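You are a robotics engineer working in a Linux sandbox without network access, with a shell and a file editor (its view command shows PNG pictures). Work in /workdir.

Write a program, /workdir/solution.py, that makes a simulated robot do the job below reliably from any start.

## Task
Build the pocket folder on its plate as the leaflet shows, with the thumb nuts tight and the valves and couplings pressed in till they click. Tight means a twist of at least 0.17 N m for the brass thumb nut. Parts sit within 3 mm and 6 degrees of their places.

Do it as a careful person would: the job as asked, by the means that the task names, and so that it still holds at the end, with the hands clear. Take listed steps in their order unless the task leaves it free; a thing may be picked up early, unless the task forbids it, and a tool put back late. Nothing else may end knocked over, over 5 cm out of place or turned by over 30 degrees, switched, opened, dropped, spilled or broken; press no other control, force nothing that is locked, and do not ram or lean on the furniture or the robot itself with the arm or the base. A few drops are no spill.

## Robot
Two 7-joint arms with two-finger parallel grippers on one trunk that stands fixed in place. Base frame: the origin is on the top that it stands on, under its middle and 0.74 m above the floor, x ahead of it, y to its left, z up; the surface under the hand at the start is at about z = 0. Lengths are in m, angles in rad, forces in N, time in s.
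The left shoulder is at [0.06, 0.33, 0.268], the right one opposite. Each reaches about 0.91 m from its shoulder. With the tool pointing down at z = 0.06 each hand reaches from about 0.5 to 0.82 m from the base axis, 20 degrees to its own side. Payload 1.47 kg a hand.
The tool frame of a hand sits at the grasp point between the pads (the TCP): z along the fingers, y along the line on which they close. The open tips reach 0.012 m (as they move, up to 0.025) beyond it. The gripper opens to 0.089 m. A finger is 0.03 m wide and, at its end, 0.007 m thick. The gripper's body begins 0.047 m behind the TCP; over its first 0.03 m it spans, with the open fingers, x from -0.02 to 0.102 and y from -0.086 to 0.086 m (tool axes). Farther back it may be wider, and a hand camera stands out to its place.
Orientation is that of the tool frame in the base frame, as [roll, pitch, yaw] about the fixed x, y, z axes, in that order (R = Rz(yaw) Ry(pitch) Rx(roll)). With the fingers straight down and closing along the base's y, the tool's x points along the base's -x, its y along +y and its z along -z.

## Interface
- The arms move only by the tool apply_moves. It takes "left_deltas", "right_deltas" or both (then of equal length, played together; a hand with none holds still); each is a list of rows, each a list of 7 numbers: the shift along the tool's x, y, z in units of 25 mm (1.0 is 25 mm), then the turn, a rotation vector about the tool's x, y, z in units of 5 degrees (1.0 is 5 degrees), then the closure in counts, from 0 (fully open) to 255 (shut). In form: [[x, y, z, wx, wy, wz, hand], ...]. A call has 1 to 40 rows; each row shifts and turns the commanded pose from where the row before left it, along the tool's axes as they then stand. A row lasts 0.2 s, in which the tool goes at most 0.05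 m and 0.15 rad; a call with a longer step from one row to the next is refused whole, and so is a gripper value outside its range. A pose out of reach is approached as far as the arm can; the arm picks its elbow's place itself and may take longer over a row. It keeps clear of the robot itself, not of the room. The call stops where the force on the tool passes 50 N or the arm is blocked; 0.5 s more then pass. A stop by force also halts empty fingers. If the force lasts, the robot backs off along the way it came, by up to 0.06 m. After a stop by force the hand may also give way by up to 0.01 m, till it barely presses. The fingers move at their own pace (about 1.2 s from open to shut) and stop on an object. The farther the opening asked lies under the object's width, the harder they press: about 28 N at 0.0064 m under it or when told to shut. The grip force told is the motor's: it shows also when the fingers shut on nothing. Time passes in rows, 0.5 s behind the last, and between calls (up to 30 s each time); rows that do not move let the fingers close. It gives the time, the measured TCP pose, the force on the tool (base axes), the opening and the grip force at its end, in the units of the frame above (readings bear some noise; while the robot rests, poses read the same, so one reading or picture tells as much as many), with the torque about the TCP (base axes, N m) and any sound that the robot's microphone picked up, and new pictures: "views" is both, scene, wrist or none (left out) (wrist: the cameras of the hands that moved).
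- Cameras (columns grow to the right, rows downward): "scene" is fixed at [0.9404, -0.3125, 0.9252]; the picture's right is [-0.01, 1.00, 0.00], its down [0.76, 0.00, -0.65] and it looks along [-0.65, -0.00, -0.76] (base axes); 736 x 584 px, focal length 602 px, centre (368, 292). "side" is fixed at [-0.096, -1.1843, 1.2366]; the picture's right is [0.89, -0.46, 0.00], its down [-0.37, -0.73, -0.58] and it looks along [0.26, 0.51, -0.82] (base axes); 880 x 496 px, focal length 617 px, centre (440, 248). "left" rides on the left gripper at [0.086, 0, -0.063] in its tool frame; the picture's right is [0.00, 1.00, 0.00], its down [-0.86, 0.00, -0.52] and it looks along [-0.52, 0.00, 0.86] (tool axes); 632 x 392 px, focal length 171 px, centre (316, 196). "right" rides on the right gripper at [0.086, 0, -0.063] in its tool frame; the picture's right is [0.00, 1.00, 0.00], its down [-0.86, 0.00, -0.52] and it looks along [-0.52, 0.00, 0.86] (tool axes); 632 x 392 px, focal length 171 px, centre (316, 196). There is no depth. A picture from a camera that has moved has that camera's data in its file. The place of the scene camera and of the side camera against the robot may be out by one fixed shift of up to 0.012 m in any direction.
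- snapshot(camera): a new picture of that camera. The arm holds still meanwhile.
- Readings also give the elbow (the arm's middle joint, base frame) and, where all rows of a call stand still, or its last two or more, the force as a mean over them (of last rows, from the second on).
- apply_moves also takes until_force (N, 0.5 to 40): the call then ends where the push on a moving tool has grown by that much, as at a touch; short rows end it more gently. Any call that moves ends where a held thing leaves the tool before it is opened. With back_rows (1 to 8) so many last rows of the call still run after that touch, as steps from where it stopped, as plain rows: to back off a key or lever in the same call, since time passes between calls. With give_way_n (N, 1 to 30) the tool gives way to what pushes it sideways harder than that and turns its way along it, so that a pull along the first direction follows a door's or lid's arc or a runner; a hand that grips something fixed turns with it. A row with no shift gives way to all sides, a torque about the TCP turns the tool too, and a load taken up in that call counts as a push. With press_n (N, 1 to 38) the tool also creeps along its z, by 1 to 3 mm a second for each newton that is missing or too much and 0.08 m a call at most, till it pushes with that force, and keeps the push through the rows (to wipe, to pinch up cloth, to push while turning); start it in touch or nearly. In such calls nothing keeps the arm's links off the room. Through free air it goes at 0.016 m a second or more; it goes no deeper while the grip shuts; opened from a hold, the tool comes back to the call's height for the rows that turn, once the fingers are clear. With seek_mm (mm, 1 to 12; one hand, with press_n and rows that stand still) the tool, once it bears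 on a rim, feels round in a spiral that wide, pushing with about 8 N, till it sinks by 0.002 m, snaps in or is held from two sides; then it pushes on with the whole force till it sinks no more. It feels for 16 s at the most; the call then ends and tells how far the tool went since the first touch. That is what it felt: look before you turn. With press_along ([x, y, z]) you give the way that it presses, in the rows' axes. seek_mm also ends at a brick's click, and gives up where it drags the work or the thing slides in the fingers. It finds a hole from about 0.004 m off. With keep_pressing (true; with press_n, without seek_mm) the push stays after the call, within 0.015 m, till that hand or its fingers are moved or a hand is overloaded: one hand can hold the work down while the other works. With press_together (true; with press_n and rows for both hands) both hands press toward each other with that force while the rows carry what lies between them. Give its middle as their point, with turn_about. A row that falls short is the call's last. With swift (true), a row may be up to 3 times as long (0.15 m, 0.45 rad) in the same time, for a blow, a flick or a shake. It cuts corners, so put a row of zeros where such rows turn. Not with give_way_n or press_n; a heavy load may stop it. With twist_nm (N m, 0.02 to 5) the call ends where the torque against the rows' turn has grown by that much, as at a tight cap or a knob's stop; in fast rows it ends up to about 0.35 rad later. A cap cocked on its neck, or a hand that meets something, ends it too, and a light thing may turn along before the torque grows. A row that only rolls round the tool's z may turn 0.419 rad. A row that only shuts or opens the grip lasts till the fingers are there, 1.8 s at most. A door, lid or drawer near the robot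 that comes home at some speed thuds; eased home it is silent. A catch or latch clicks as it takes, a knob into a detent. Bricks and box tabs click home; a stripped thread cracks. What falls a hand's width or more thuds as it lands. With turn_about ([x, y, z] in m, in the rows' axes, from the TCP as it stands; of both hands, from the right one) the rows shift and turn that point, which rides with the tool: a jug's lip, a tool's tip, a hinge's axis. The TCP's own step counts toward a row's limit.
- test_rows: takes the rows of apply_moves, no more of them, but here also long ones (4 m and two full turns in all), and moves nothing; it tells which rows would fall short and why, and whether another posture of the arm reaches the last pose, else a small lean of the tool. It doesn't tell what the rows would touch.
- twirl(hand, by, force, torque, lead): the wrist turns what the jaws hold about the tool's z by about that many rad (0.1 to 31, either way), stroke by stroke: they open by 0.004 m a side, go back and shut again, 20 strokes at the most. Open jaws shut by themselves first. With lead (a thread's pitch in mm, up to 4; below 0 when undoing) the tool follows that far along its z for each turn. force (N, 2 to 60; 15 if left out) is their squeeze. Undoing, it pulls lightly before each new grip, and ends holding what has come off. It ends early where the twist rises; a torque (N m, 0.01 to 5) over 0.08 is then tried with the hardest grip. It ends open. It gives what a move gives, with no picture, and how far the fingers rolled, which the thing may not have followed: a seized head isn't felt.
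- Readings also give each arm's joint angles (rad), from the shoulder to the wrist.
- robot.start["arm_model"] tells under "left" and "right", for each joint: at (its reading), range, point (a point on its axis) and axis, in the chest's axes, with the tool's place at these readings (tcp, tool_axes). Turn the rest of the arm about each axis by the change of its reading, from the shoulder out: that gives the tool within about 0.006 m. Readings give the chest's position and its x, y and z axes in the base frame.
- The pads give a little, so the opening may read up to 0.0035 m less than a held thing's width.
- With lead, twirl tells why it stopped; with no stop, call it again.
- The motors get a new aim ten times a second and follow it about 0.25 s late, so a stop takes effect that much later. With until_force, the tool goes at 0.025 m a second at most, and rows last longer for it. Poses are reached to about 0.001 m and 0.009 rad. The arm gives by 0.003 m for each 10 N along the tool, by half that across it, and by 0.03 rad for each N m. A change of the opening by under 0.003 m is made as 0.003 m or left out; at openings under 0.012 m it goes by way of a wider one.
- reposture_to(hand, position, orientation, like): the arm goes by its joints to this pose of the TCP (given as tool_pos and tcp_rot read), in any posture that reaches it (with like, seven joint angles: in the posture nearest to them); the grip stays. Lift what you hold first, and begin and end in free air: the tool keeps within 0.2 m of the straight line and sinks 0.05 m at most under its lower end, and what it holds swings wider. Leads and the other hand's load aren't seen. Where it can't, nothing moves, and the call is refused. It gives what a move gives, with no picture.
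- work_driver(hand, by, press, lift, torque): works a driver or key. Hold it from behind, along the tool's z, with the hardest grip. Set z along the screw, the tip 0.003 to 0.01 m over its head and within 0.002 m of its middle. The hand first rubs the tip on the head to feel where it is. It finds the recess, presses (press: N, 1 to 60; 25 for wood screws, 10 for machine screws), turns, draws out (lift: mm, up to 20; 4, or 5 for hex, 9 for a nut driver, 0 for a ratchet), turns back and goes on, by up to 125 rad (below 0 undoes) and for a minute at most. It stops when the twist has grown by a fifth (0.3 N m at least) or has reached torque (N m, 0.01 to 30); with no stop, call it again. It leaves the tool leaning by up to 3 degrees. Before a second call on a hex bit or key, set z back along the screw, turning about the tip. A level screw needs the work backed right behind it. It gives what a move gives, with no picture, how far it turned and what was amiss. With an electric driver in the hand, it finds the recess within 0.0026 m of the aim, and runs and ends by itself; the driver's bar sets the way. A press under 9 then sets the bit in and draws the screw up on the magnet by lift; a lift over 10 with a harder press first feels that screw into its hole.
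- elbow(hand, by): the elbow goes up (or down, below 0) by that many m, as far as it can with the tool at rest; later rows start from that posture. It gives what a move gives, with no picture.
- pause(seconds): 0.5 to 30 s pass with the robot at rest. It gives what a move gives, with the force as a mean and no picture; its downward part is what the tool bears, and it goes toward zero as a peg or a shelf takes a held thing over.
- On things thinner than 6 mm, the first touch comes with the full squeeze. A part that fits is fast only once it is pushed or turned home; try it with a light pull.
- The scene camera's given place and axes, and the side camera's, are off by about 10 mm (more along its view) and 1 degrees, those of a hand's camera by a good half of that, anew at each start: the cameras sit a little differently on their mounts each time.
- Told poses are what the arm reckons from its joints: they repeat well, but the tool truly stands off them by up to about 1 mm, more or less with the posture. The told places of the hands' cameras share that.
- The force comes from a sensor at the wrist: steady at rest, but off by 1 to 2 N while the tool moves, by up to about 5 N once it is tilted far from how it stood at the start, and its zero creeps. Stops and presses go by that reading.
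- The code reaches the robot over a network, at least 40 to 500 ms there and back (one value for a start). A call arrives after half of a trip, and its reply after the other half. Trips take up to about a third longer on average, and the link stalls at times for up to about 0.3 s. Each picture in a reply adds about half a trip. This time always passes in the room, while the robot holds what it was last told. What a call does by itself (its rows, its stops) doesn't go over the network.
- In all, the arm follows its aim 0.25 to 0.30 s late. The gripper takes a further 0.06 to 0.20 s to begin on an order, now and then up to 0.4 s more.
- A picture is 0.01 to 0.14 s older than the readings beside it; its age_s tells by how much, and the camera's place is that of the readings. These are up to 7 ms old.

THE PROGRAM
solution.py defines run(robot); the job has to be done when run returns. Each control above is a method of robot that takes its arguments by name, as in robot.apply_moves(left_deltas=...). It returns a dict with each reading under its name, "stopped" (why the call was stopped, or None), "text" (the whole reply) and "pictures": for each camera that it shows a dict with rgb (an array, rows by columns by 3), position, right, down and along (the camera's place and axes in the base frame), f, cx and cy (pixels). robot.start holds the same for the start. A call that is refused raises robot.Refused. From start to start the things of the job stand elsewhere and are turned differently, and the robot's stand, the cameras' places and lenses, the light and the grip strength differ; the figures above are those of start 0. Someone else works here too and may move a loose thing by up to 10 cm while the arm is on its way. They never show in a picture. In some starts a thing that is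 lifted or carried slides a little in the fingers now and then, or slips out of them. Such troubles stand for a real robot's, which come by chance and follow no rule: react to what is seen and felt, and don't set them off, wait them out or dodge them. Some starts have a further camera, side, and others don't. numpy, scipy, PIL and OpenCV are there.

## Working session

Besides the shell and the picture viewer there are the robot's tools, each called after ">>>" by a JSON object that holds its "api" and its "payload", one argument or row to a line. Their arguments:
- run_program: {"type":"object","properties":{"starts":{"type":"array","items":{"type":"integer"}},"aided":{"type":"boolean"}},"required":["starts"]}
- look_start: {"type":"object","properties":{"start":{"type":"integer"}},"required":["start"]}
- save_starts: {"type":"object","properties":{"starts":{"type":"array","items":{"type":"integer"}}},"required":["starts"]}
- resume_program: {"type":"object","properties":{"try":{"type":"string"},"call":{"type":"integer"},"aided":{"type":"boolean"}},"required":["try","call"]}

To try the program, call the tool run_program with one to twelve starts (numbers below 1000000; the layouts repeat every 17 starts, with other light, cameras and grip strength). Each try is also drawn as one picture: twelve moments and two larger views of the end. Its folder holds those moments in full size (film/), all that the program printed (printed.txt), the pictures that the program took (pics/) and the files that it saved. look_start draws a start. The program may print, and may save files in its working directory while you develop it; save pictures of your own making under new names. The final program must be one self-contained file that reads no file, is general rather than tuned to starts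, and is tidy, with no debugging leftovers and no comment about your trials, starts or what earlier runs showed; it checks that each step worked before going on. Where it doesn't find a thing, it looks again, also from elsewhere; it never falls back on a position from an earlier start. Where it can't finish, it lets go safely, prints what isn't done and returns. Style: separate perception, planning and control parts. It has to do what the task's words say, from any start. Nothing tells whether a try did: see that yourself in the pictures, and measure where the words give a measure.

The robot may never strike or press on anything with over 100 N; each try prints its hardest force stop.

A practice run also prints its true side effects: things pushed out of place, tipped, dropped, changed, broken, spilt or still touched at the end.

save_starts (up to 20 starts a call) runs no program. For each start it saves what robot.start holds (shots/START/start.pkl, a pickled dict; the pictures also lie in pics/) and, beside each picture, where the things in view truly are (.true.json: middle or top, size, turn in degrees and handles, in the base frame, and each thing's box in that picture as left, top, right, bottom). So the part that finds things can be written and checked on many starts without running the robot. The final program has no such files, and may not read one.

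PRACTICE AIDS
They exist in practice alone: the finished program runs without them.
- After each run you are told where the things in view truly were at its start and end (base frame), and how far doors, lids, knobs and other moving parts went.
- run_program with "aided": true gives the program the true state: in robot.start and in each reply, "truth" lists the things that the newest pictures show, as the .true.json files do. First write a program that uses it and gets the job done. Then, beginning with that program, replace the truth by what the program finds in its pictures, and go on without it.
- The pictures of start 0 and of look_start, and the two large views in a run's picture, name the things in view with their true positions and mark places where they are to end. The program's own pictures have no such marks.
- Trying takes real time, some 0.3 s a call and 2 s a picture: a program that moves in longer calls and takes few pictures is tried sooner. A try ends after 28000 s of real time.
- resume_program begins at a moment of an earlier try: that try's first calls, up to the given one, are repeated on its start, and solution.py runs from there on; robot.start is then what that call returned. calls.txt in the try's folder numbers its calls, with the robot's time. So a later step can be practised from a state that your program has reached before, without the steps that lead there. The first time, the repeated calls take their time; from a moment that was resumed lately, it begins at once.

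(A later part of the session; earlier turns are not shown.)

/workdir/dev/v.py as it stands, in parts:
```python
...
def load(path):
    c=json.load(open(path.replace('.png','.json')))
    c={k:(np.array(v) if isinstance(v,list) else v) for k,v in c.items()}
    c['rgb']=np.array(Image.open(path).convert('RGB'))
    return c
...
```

View /workdir/pics/a.png

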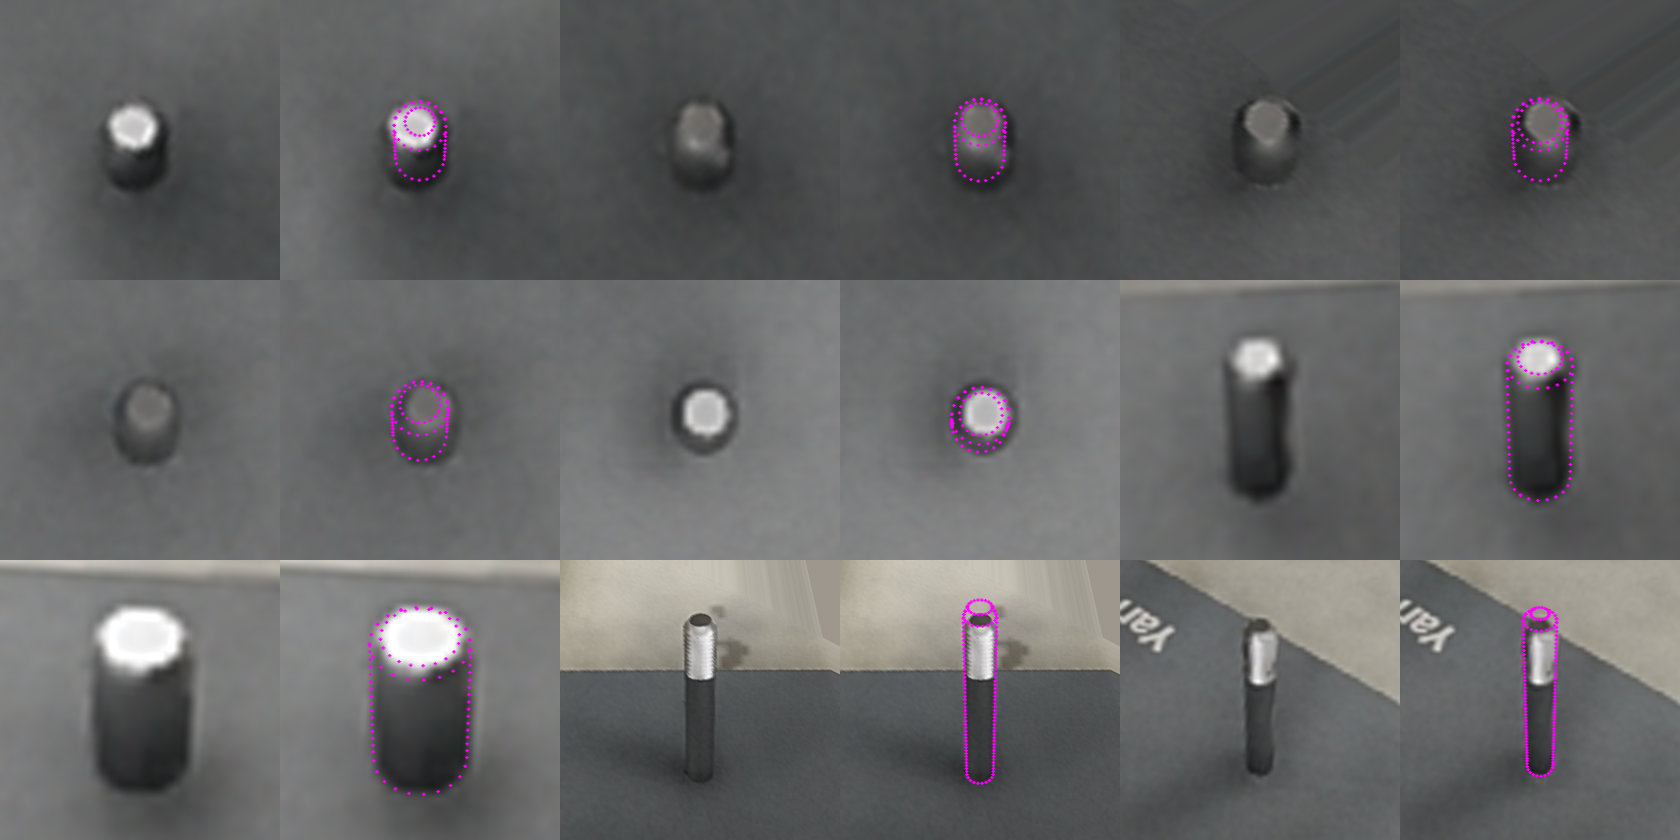

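```bash
cd /workdir; ls -la . dev src runs shots | head -100; cat dev/base.py dev/v.py dev/core.py
```

```text
.:
total 36
drwxr-xr-x  8 agent agent 4096 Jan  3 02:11 .
drwxr-xr-x 22 root  root  4096 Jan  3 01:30 ..
drwxr-xr-x  3 agent agent 4096 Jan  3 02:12 dev
drwxr-xr-x  2 agent agent 4096 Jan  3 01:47 pics
drwxr-xr-x  7 agent agent 4096 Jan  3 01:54 runs
drwxr-xr-x 19 agent agent 4096 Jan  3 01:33 shots
-rw-r--r--  1 agent agent 1192 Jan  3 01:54 solution.py
drwxr-xr-x  2 agent agent 4096 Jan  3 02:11 src
drwxr-xr-x  3 agent agent 4096 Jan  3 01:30 start0

dev:
total 44
drwxr-xr-x 3 agent agent 4096 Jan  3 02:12 .
drwxr-xr-x 8 agent agent 4096 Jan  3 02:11 ..
drwxr-xr-x 2 agent agent 4096 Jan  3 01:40 __pycache__
-rw-r--r-- 1 agent agent 1643 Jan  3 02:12 ba_pins.py
-rw-r--r-- 1 agent agent 4111 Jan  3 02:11 ba_plate.pkl
-rw-r--r-- 1 agent agent 1990 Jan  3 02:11 ba_plate.py
-rw-r--r-- 1 agent agent 2440 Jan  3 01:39 base.py
-rw-r--r-- 1 agent agent 3317 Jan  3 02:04 carve.py
-rw-r--r-- 1 agent agent 3413 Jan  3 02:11 core.py
-rw-r--r-- 1 agent agent 1605 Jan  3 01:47 v.py

runs:
total 28
drwxr-xr-x 7 agent agent 4096 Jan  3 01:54 .
drwxr-xr-x 8 agent agent 4096 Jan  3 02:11 ..
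drwxr-xr-x 4 agent agent 4096 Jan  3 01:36 002_start3
drwxr-xr-x 4 agent agent 4096 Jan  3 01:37 003_start3
drwxr-xr-x 4 agent agent 4096 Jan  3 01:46 004_start3
drwxr-xr-x 4 agent agent 4096 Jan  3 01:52 005_start3
drwxr-xr-x 4 agent agent 4096 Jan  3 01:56 006_start3

shots:
total 76
drwxr-xr-x 19 agent agent 4096 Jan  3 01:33 .
drwxr-xr-x  8 agent agent 4096 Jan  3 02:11 ..
drwxr-xr-x  3 agent agent 4096 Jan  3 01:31 0
drwxr-xr-x  3 agent agent 4096 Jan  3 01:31 1
drwxr-xr-x  3 agent agent 4096 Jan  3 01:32 10
drwxr-xr-x  3 agent agent 4096 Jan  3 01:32 11
drwxr-xr-x  3 agent agent 4096 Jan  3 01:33 12
drwxr-xr-x  3 agent agent 4096 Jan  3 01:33 13
drwxr-xr-x  3 agent agent 4096 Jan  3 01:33 14
drwxr-xr-x  3 agent agent 4096 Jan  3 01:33 15
drwxr-xr-x  3 agent agent 4096 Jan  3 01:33 16
drwxr-xr-x  3 agent agent 4096 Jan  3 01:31 2
drwxr-xr-x  3 agent agent 4096 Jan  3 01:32 3
drwxr-xr-x  3 agent agent 4096 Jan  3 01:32 4
drwxr-xr-x  3 agent agent 4096 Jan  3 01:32 5
drwxr-xr-x  3 agent agent 4096 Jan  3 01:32 6
drwxr-xr-x  3 agent agent 4096 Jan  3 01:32 7
drwxr-xr-x  3 agent agent 4096 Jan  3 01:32 8
drwxr-xr-x  3 agent agent 4096 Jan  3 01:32 9

src:
total 16
drwxr-xr-x 2 agent agent 4096 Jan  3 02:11 .
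drwxr-xr-x 8 agent agent 4096 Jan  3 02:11 ..
-rw-r--r-- 1 agent agent 7083 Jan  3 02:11 a_geometry.py
import numpy as np, pickle, os
from scipy.spatial.transform import Rotation as Rot
np.set_printoptions(precision=4,suppress=True,linewidth=200)
DOWN=np.diag([-1.,1.,-1.])
def Rz(a): return Rot.from_euler('z',a).as_matrix()
def Ry(a): return Rot.from_euler('y',a).as_matrix()
def Rx(a): return Rot.from_euler('x',a).as_matrix()
class Arm:
    def __init__(s,robot,side,last):
        s.r=robot;s.side=side;s.last=last;s.grip=0
    @property
    def p(s): return np.array(s.last[0][s.side+'_tool_pos'])
    @property
    def R(s): return Rot.from_euler('xyz',s.last[0][s.side+'_tcp_rot']).as_matrix()
    def rows(s,wps,step=0.04,astep=0.12):
        p,R=s.p,s.R; rows=[]
        for q,Q in wps:
            q=np.array(q,float); Q=R if Q is None else Q
            rv=Rot.from_matrix(R.T@Q).as_rotvec()
            n=max(1,int(np.ceil(max(np.linalg.norm(q-p)/step,np.linalg.norm(rv)/astep))))
            for i in range(n):
                d=R.T@((q-p)/n)
                rows.append(list(d/0.025)+list(rv/n/np.radians(5))+[s.grip])
                R=R@Rot.from_rotvec(rv/n).as_matrix()
            p=q
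        return [[float(v) for v in r] for r in rows]
    def go(s,*wps,step=0.04,astep=0.12,**kw):
        rows=s.rows(wps,step,astep)
        for i in range(0,len(rows),40):
            o=s.r.apply_moves(**{s.side+'_deltas':rows[i:i+40]},**kw); s.last[0]=o
            if o['stopped']: print('STOP',o['stopped']); break
        return o
    def setgrip(s,c,**kw):
        s.grip=c
        o=s.r.apply_moves(**{s.side+'_deltas':[[0,0,0,0,0,0,c]]},**kw); s.last[0]=o
        return o
def eul(R): return [float(v) for v in Rot.from_matrix(R).as_euler('xyz')]
CAM=np.array([0.086,0,-0.063])
def tool_R(yaw,tilt=0.):
    # yaw 0: camera on the -x side, looking to +x.  tilt>0: fingers lean the way the camera looks
    return Rz(yaw)@DOWN@Ry(-tilt)
class Rec:
    def __init__(s,robot): s.r=robot; s.log=[]
    def shot(s,arm,tag):
        o=s.r.snapshot(camera=arm.side); p=o['pictures'][arm.side]
        s.log.append(dict(tag=tag,side=arm.side,p=arm.p,R=arm.R,q=arm.last[0][arm.side+'_joint angles'],w=arm.last[0][arm.side+'_grip_width'],pic=p))
    def dump(s): pickle.dump(s.log,open('log.pkl','wb'))
def repo(arm,p,R,**kw):
    try:
        o=arm.r.reposture_to(hand=arm.side,position=[float(v) for v in p],orientation=eul(R),**kw); arm.last[0]=o
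        return o
    except arm.r.Refused as e:
        print('refused',p,e); return None
import sys,json,numpy as np,cv2
from PIL import Image
def load(path):
    c=json.load(open(path.replace('.png','.json')))
    c={k:(np.array(v) if isinstance(v,list) else v) for k,v in c.items()}
    c['rgb']=np.array(Image.open(path).convert('RGB'))
    return c
def ray(c,u,v):
    d=c['along']+c['right']*(u-c['cx'])/c['f']+c['down']*(v-c['cy'])/c['f']; return d/np.linalg.norm(d)
def onz(c,u,v,z=0):
    d=ray(c,u,v); return c['position']+d*(z-c['position'][2])/d[2]
def proj(c,P):
    P=np.asarray(P,float)-c['position']; w=P@c['along']
    return np.stack([c['cx']+c['f']*(P@c['right'])/w,c['cy']+c['f']*(P@c['down'])/w],-1)
def tri(*obs):
    A=np.zeros((3,3));b=np.zeros(3)
    for c,u,v in obs:
        d=ray(c,u,v);M=np.eye(3)-np.outer(d,d);A+=M;b+=M@c['position']
    return np.linalg.solve(A,b)
def warp(c,o,ex,ey,w,h,res,interp=cv2.INTER_CUBIC):
    """picture of the plane o+a*ex+b*ey, a in +-w/2 to the right, b in +-h/2 downward"""
    a=(np.arange(int(round(w/res)))+.5)*res-w/2;b=(np.arange(int(round(h/res)))+.5)*res-h/2
    P=np.asarray(o)+a[None,:,None]*np.asarray(ex)+b[:,None,None]*np.asarray(ey)
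    uv=(proj(c,P)-.5).astype(np.float32)
    return cv2.remap(c['rgb'],uv[...,0],uv[...,1],interp)
def save(a,p): Image.fromarray(a).save(p)
def virt(c,C,size,n=400,up=(0,0,1.)):
    """virtual camera at the same place, aimed at C, showing `size` m across"""
    C=np.array(C,float); a=C-c['position']; a/=np.linalg.norm(a); up=np.array(up,float)
    if abs(a@up)>0.97: up=c['down']
    r=np.cross(a,up); r/=np.linalg.norm(r); d=np.cross(a,r)
    return warp(c,C,r,d,size,size,size/n)
import pickle,sys
exec(open('/workdir/src/a_geometry.py').read())
from PIL import Image
np.set_printoptions(precision=4,suppress=True,linewidth=200)
def save(a,p): Image.fromarray(np.clip(a,0,255).astype(np.uint8)).save(p)
class V:
    def __init__(s,pic):
        s.rgb=pic['rgb']; s.im=pic['rgb'].astype(np.float32)
        u,_,vt=np.linalg.svd(np.column_stack([pic['right'],pic['down'],pic['along']]))
        s.told=frame(u@vt,pic['position']); s.pose=s.told.copy(); s.f=pic['f']; s.c=np.array([pic['cx'],pic['cy']])
        g=s.im.mean(2); dark=(g<0.22*np.percentile(g,85)).astype(np.uint8); lab,n=ndimage.label(dark); ids=np.unique(lab[330:]); m=np.isin(lab,ids[ids>0]); m[345:]=True
        s.block=ndimage.binary_dilation(m,iterations=5)
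    def project(s,P,pose=None):
        L=carry(inverse(s.pose if pose is None else pose),P); return s.c+s.f*L[...,:2]/L[...,2:]
    def sample(s,uv):
        return cv2.remap(s.im,(uv-0.5).astype(np.float32),None,cv2.INTER_CUBIC,borderMode=cv2.BORDER_REPLICATE)
def hits(v,shape,T,reach,minc=6):
    idx,w=shape.edges_from(carry(inverse(T),place_of(v.pose)))
    P=carry(T,shape.points[idx]); ok=carry(inverse(v.pose),P)[:,2]>0.02; idx,w,P=idx[ok],w[ok],P[ok]
    uv=v.project(P); t=v.project(P+1e-4*shape.tangents[idx]@T[:3,:3].T)-uv
    px=length(t)/1e-4*shape.spacing*MM; t=unit(t); n=t[:,::-1]*[1,-1]
    H,W=v.block.shape; ok=(uv[:,0]>3)&(uv[:,1]>3)&(uv[:,0]<W-3)&(uv[:,1]<H-3); ok[ok]=~v.block[uv[ok,1].astype(int),uv[ok,0].astype(int)]
    idx,w,uv,t,n,px=[a[ok] for a in (idx,w,uv,t,n,px)]
    if not len(idx): return idx,w,uv,n
    s=np.arange(-reach-2,reach+2.01,0.25)
    prof=sum(v.sample(uv[:,None]+s[None,:,None]*n[:,None]+k*t[:,None]) for k in (-0.7,0,0.7))/3
    prof=ndimage.gaussian_filter1d(prof,1.5,axis=1)
    g=length(prof[:,10:-6]-prof[:,6:-10])/1.7; gr=prof.mean(2); r=gr[:,8:-8]-np.maximum(gr[:,:-16],gr[:,16:])*0-0.5*(gr[:,:-16]+gr[:,16:]); g=np.where(shape.painted[idx][:,None],r,g); s=s[8:-8]
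    pk=(g[:,1:-1]>=g[:,:-2])&(g[:,1:-1]>g[:,2:])
    sc=np.where(pk,g[:,1:-1]*np.exp(-0.5*(s[1:-1]/(0.6*reach))**2),0); k=sc.argmax(1)+1; i=np.arange(len(k))
    a,b,c=g[i,k-1],g[i,k],g[i,k+1]; off=s[k]+0.25*0.5*(a-c)/np.minimum(a-2*b+c,-1e-6)
    ok=(sc.max(1)>0)&(b>minc)
    w=w*np.minimum(px,2)/2*np.minimum(b/20,1)
    return idx[ok],w[ok],(uv+off[:,None]*n)[ok],n[ok]
def overlay(v,items,C,size,n=400):
    a=unit(np.array(C)-place_of(v.pose)); up=Z if abs(a[2])<0.97 else v.pose[:3,1]; r=unit(np.cross(a,up)); d=np.cross(a,r)
    g=(np.arange(n)+.5)/n*size-size/2; im=np.clip(v.sample(v.project(C+g[None,:,None]*r+g[:,None,None]*d)),0,255).astype(np.uint8).copy()
    D=length(C-place_of(v.pose))
    for shape,T in items:
        idx,w=shape.edges_from(carry(inverse(T),place_of(v.pose))); P=carry(T,shape.points[idx])-place_of(v.pose)
        for x,y in np.c_[P@r,P@d]/(P@a)[:,None]*D/size*n+n/2-.5:
            if 0<=x<n and 0<=y<n: cv2.circle(im,(int(x*16),int(y*16)),16,(255,0,255),-1,cv2.LINE_AA,4)
    return im
def gn(fun,x,prior_x,prior_s,eps,iters=3,c=0.6):
    for it in range(iters):
        r,w=fun(x); J=np.stack([(fun(x+np.eye(len(x))[k]*eps[k])[0]-r)/eps[k] for k in range(len(x))],1)
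        W=w/(1+(r/c)**2)/0.5**2
        H=J.T@(J*W[:,None])+np.diag(1/prior_s**2); x=x-np.linalg.solve(H,J.T@(W*r)+(x-prior_x)/prior_s**2)
    return x,np.sqrt(np.diag(np.linalg.inv(H))),np.sqrt(np.average(np.minimum(r**2,1),weights=w))
```

```bash
cd /workdir; cat src/a_geometry.py; cat dev/ba_plate.py; cat solution.py
```

```text
"""Builds the pocket folder on its plate, step by step as the leaflet shows.

The file has six parts: geometry, models of the things, perception, planning,
control and the job itself.  Poses are 4 x 4 matrices, lengths are in metres.
"""

import itertools

import cv2
import numpy as np
from scipy import ndimage
from scipy.spatial.transform import Rotation

MM = 0.001
DEG = np.pi / 180
X, Y, Z = np.eye(3)


# =============================================================================
# Geometry
# =============================================================================

def frame(rotation=np.eye(3), position=(0, 0, 0)):
    pose = np.eye(4)
    pose[:3, :3] = rotation
    pose[:3, 3] = position
    return pose


def shift(vector):
    return frame(position=vector)


def turn(axis, angle):
    return frame(Rotation.from_rotvec(np.asarray(axis, float) * angle).as_matrix())


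def planar(x, y, yaw, z=0.0):
    return shift((x, y, z)) @ turn(Z, yaw)


def twist(six):
    """The pose of a small shift (first three numbers) and turn (last three)."""
    return frame(Rotation.from_rotvec(six[3:]).as_matrix(), six[:3])


def untwist(pose):
    return np.r_[pose[:3, 3], Rotation.from_matrix(pose[:3, :3]).as_rotvec()]


def inverse(pose):
    return frame(pose[:3, :3].T, -pose[:3, :3].T @ pose[:3, 3])


def carry(pose, points):
    return np.asarray(points) @ pose[:3, :3].T + pose[:3, 3]


def place_of(pose):
    return pose[:3, 3]


def heading(vector):
    return np.arctan2(vector[1], vector[0])


def wrap(angle):
    return (angle + np.pi) % (2 * np.pi) - np.pi


def length(vectors):
    return np.linalg.norm(vectors, axis=-1)


def unit(vectors):
    vectors = np.asarray(vectors, float)
    return vectors / np.maximum(length(vectors), 1e-12)[..., None]


def lean_of(pose):
    """The angle between a pose's z axis and the vertical."""
    return np.arccos(np.clip(pose[2, 2], -1, 1))


def rectangle(x0, x1, y0, y1):
    return np.array([(x0, y0), (x1, y0), (x1, y1), (x0, y1)], float)


def circle(radius, centre=(0, 0), corners=20):
    angles = np.arange(corners) * 2 * np.pi / corners
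    return np.c_[np.cos(angles), np.sin(angles)] * radius + centre


def mirrored(half):
    """Closes the y > 0 half of an outline, given counter-clockwise."""
    return np.array(list(half) + [(x, -y) for x, y in reversed(half) if y], float)


class Shape:
    """A thing's form: convex solids, and points on the edges a camera can see.

    The building methods take millimetres.  A weight tells how well an edge
    shows in pictures; edges of weight 0 only hide what lies behind them.
    """

    def __init__(self, spacing=1.5):
        self.spacing = spacing
        self.solids = []
        self._rows = []

    def _edge(self, a, b, face_a, face_b, sharp, weight, painted=False):
        if weight:
            count = max(1, round(length(b - a) / self.spacing + 0.013))
            for share in (np.arange(count) + 0.5) / count:
                self._rows.append(np.r_[(a + share * (b - a)) * MM, unit(b - a),
                                        face_a, face_b, sharp, weight, painted])

    def loft(self, lower, upper, z0, z1, weight=1.0, rims=(1, 1), at=np.eye(4)):
        """A solid between two counter-clockwise outlines; rims weigh their creases."""
        low = carry(at, np.c_[lower, np.full(len(lower), z0)])
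        high = carry(at, np.c_[upper, np.full(len(upper), z1)])
        up = at[:3, 2]
        sides = unit(np.cross(np.roll(low, -1, 0) - low, high - low))
        for i, side in enumerate(sides):
            j = (i + 1) % len(sides)
            sharp = side @ sides[j] < 0.7
            self._edge(low[j], high[j], side, sides[j], 0.3 * sharp, weight)
            if rims[0] is not None:
                self._edge(low[i], low[j], side, -up, rims[0], weight)
            if rims[1] is not None:
                self._edge(high[i], high[j], side, up, rims[1], weight)
        normals = np.vstack([sides, -up, up])
        through = np.vstack([low, low[0], high[0]]) * MM
        corners = np.vstack([low, high]) * MM
        middle = corners.mean(0)
        self.solids.append((normals, (normals * through).sum(1), corners,
                            middle, length(corners - middle).max()))
        return self

    def prism(self, outline, z0, z1, **options):
        return self.loft(outline, outline, z0, z1, **options)

    def lathe(self, profile, centre=(0, 0), corners=20, **options):
        """A solid of revolution from (radius, z) pairs with z rising."""
        for (r0, z0), (r1, z1) in zip(profile, profile[1:]):
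            if z1 > z0:
                self.loft(circle(r0, centre, corners), circle(r1, centre, corners),
                          z0, z1, **options)
        return self

    def mark(self, outline, z, weight=1.0, painted=False, at=np.eye(4)):
        """The rim of a hole, the border of a patch or a painted line on a top face."""
        points = carry(at, np.c_[outline, np.full(len(outline), z)])
        for a, b in zip(points, np.roll(points, -1, 0)):
            self._edge(a, b, at[:3, 2], at[:3, 2], 1, weight, painted)
        return self

    def done(self):
        rows = np.array(self._rows).reshape(-1, 15)
        self.points, self.tangents = rows[:, :3], rows[:, 3:6]
        self._face_a, self._face_b = rows[:, 6:9], rows[:, 9:12]
        self._sharp, self._weight = rows[:, 12], rows[:, 13]
        self.painted = rows[:, 14] > 0
        self.corners = np.vstack([solid[2] for solid in self.solids])
        self.middle = (self.corners.min(0) + self.corners.max(0)) / 2
        self.radius = length(self.corners - self.middle).max()
        return self

    def hides(self, eye, points, grown=-0.15 * MM):
        """Which points this shape hides from the eye, both in its own frame."""
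        hidden = np.zeros(len(points), bool)
        rays = eye - points
        spans = (rays ** 2).sum(1)
        for normals, offsets, _, middle, radius in self.solids:
            share = np.clip(((middle - points) * rays).sum(1) / spans, 0, 1)
            near = np.flatnonzero(~hidden & (length(points + share[:, None] * rays - middle)
                                             < radius + grown))
            if len(near):
                slope = rays[near] @ normals.T
                slope[np.abs(slope) < 1e-12] = 1e-12
                cut = (offsets + grown - points[near] @ normals.T) / slope
                enter = np.where(slope < 0, cut, 0).max(1)
                leave = np.where(slope > 0, cut, 1).min(1)
                hidden[near] = np.maximum(enter, 0) < np.minimum(leave, 1)
        return hidden

    def edges_from(self, eye):
        """Indices and weights of the edge points that show from the eye."""
        rays = eye - self.points
        front_a = (rays * self._face_a).sum(1) > 0
        front_b = (rays * self._face_b).sum(1) > 0
        weights = self._weight * np.where(front_a != front_b, 1, self._sharp * front_a)
        index = np.flatnonzero(weights)
        index = index[~self.hides(eye, self.points[index])]
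        return index, weights[index]
exec(open('/workdir/dev/core.py').read())
L=pickle.load(open('/workdir/runs/004_start3/log.pkl','rb'))[:18]
vs=[V(l['pic']) for l in L]
D=dict(hx=149.,hy=186.,top=12.,p0x=89.5,p0y=67.,p1x=-19.5,p1y=61.,p2x=-49.5)
def plate(d):
    s=Shape(4.).prism(rectangle(-d['hx'],d['hx'],-d['hy'],d['hy']),0,d['top'],rims=(None,0))
    s.mark(mirrored([(d['p0x'],d['p0y']),(d['p1x'],d['p1y']),(d['p2x'],0)]),d['top'],painted=True)
    return s.done()
keys=list(D); nk=len(keys)
def unpack(x):
    d=dict(zip(keys,x[:nk])); T=planar(*x[nk:nk+3]); Xc=twist(x[nk+3:nk+9]); return d,T,Xc,x[nk+9:nk+12],x[nk+12:].reshape(-1,6)
x=np.r_[[D[k] for k in keys],0.32,0.2,0,np.zeros(9),np.zeros(6*len(vs))]
def run(x,sig_view,sig_dim,sig_k,reaches):
    ps=np.r_[np.full(nk,sig_dim),1,1,1,[0.01]*3,[0.02]*3,sig_k,np.tile([sig_view]*3+[sig_view*2]*3,len(vs))]; px=np.r_[[D[k] for k in keys],0.32,0.2,0,np.zeros(9+6*len(vs))]
    eps=np.r_[np.full(nk,1e-3),np.full(6+3,1e-6),[1e-3]*3,np.full(6*len(vs),1e-6)]
    cache={}
    def setup(x):
        d,T,Xc,K,E=unpack(x); k=tuple(x[:nk])
        if k not in cache: cache[k]=plate(d)
        for v,e in zip(vs,E): v.pose=v.told@twist(e)@Xc; v.f=171.2+K[0]; v.c=np.array([316,196])+K[1:]
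        return cache[k],T
    for reach in reaches:
        s,T=setup(x); Hs=[hits(v,s,T,reach) for v in vs]
        def fun(x):
            s,T=setup(x)
            return np.concatenate([((v.project(carry(T,s.points[i]))-uv)*n).sum(1) for v,(i,w,uv,n) in zip(vs,Hs)]),np.concatenate([h[1] for h in Hs])
        x,sd,rms=gn(fun,x,px,ps,eps,2,max(0.5,reach/4))
        print(reach,rms,x[:nk+12])
    setup(x); return x,sd
x,sd=run(x,1e-5,0.01,[1e-3]*3,[14,10,6,4])
x,sd=run(x,4e-4,3,[1e-3]*3,[3,2,2])
print(np.round(x[nk+12:].reshape(-1,6)*1000,2)); print(sd[:nk+12])
x2,sd=run(x,4e-4,3,[2]*3,[2,2]); print(sd[:nk+12])
print(np.round(x2[nk+12:].reshape(-1,6)*1000,2))
x,sd=run(x,4e-4,3,[1e-3]*3,[2])
pickle.dump((x,keys,[v.pose for v in vs]),open('/workdir/dev/ba_plate.pkl','wb'))
import sys,time; sys.path.insert(0,'/workdir/dev')
from base import *
def run(robot):
    last=[robot.start]; rec=Rec(robot)
    L=Arm(robot,'left',last); R=Arm(robot,'right',last)
    R.go(([0.35,-0.3,0.3],DOWN))
    rng=np.random.default_rng(0); log=[]
    for yaw in (0.0,0.6):
        p=np.array([0.3503,0.2006,0.1202]); Q=tool_R(yaw)
        repo(L,p,Q); print('repo',1000*(L.p-p)); last[0]=robot.pause(seconds=1); print('pause',1000*(L.p-p))
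        p0=p.copy()
        def mv(q,n=1,z=0,tag='',**kw):
            nonlocal p
            d=Q.T@(q-p)/n/0.025
            last[0]=robot.apply_moves(left_deltas=[[float(d[0]),float(d[1]),float(d[2]),0,0,0,0]]*n+[[0]*7]*z,**kw); p=q
            e=1000*(L.p-p); er=np.degrees(Rot.from_matrix(L.R@Q.T).as_rotvec())
            log.append((yaw,tag,p.copy(),L.p)); print(tag,np.round(1000*(p-p0),1),np.round(1000*(L.p-p0),1),np.round(e,1),np.round(er,2))
        for i in range(12): mv(p0+rng.uniform(-0.01,0.01,3),1,2,'big')
        for i in range(12): mv(p+rng.uniform(-0.0008,0.0008,3),1,2,'small')
        for i in range(14): mv(p+[0.00015,0,0],1,2,'x')
        for i in range(8): mv(p+rng.uniform(-0.003,0.003,3),3,2,'until',until_force=10)
```

View /workdir/start0/pics/000_scene.png

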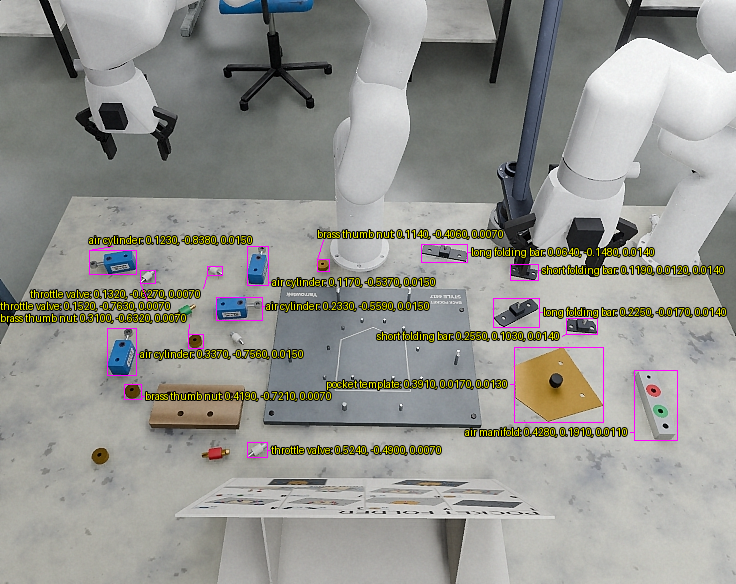

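```bash
cd /workdir; ls pics | head -80; cat shots/3/pics/000_scene.true.json | head -c 3000; echo; python -c "
import pickle
s=pickle.load(open('shots/3/start.pkl','rb'));print(s.keys()); print(s['text'])"
```

```text
a.png
b.png
l1.png
l2.png
l3.png
leaf.png
m0.png
m1.png
m2.png
m3.png
s0.png
{"time_s": 0.0, "things": [{"name": "pocket template", "centre": [0.564, 0.542, 0.013], "size": [0.132, 0.138, 0.025], "yaw": 70.0, "tilt": 0, "foot_top_z": [0.0, 0.025], "box": [546, 390, 628, 473]}, {"name": "long folding bar", "centre": [0.029, 0.591, 0.014], "size": [0.096, 0.028, 0.027], "yaw": -89.0, "tilt": 0, "foot_top_z": [0.0, 0.027], "box": [517, 214, 561, 227]}, {"name": "air cylinder", "centre": [0.207, -0.118, 0.015], "size": [0.03, 0.087, 0.03], "yaw": -65.0, "tilt": 0, "foot_top_z": [0.0, 0.03], "box": [200, 265, 225, 304]}, {"name": "short folding bar", "centre": [0.225, 0.597, 0.014], "size": [0.056, 0.028, 0.027], "yaw": -107.0, "tilt": 0, "foot_top_z": [0.0, 0.027], "box": [549, 277, 578, 293]}, {"name": "air cylinder", "centre": [0.253, -0.289, 0.015], "size": [0.03, 0.087, 0.03], "yaw": -13.0, "tilt": 0, "foot_top_z": [0.0, 0.03], "box": [95, 290, 144, 315]}, {"name": "short folding bar", "centre": [0.003, 0.432, 0.014], "size": [0.056, 0.028, 0.027], "yaw": -132.0, "tilt": 0, "foot_top_z": [0.0, 0.027], "box": [453, 208, 479, 225]}, {"name": "air cylinder", "centre": [0.403, -0.308, 0.015], "size": [0.03, 0.087, 0.03], "yaw": 141.0, "tilt": 0, "foot_top_z": [0.0, 0.03], "box": [62, 343, 103, 378]}, {"name": "long folding bar", "centre": [0.384, 0.512, 0.014], "size": [0.096, 0.028, 0.027], "yaw": -20.0, "tilt": 0, "foot_top_z": [0.0, 0.027], "box": [531, 328, 552, 371]}, {"name": "air cylinder", "centre": [0.568, -0.088, 0.015], "size": [0.03, 0.087, 0.03],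 "yaw": 95.0, "tilt": 0, "foot_top_z": [0.0, 0.03], "box": [185, 416, 210, 471]}, {"name": "air manifold", "centre": [0.328, 0.692, 0.011], "size": [0.124, 0.03, 0.022], "yaw": -161.0, "tilt": 0, "foot_top_z": [0.0, 0.022], "box": [601, 291, 658, 349]}, {"name": "brass thumb nut", "centre": [0.196, -0.236, 0.007], "size": [0.025, 0.025, 0.014], "yaw": 167.0, "tilt": 0, "foot_top_z": [0.0, 0.014], "box": [146, 276, 160, 288]}, {"name": "throttle valve", "centre": [0.354, -0.213, 0.007], "size": [0.014, 0.014, 0.035], "yaw": -57.0, "tilt": 90, "foot_top_z": [0.0, 0.014], "box": [137, 339, 157, 351]}, {"name": "brass thumb nut", "centre": [0.183, -0.041, 0.007], "size": [0.025, 0.025, 0.014], "yaw": -113.0, "tilt": 0, "foot_top_z": [0.0, 0.014], "box": [244, 269, 257, 281]}, {"name": "throttle valve", "centre": [0.439, -0.015, 0.007], "size": [0.014, 0.014, 0.035], "yaw": -6.0, "tilt": 90, "foot_top_z": [0.0, 0.014], "box": [247, 371, 256, 390]}, {"name": "brass thumb nut", "centre": [0.086, 0.028, 0.007], "size": [0.025, 0.025, 0.014], "yaw": 16.0, "tilt": 0, "foot_top_z": [0.0, 0.014], "box": [281, 237, 293, 248]}, {"name": "throttle valve", "centre": [0.297, -0.204, 0.007], "size": [0.014, 0.014, 0.035], "yaw": 145.0, "tilt": 90, "foot_top_z": [-0.001, 0.015], "box": [150, 314, 166, 325]}]}
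dict_keys(['stopped', 'text', 'clock', 'left_tool_pos', 'left_tcp_rot', 'left_contact_force', 'left_torque', 'left_grip_width', 'left_gripper_force', 'left_joint angles', 'left_elbow', 'right_tool_pos', 'right_tcp_rot', 'right_contact_force', 'right_torque', 'right_grip_width', 'right_gripper_force', 'right_joint angles', 'right_elbow', 'chest position', 'chest axes', 'pictures', 'arm_model'])
clock: 0.0
left_tool_pos: [0.4078, 0.2185, 0.2638]
left_tcp_rot: [-3.14, 0.0, -3.14]
left_contact_force: [0.0, 0.0, 0.0]
left_torque: [0.0, 0.0, 0.0]
left_grip_width: 0.0887
left_gripper_force: 0.0
left_joint angles: [0.648, -0.394, -0.293, 2.307, -0.117, 1.213, -2.724]
left_elbow: [0.0159, 0.3821, 0.5578]
right_tool_pos: [0.37, -0.1285, 0.3308]
right_tcp_rot: [-3.14, 0.0, -3.14]
right_contact_force: [0.0, 0.0, 0.0]
right_torque: [0.0, 0.0, 0.0]
right_grip_width: 0.0887
right_gripper_force: 0.0
right_joint angles: [1.079, -0.408, -0.403, 2.11, -0.161, 1.414, -2.412]
right_elbow: [0.0441, -0.403, 0.556]
chest position: [0.0, 0.0001, 0.2679]
chest axes: [[1.0, 0.0004, 0.0], [-0.0004, 1.0, 0.0], [0.0, 0.0, 1.0]]
```

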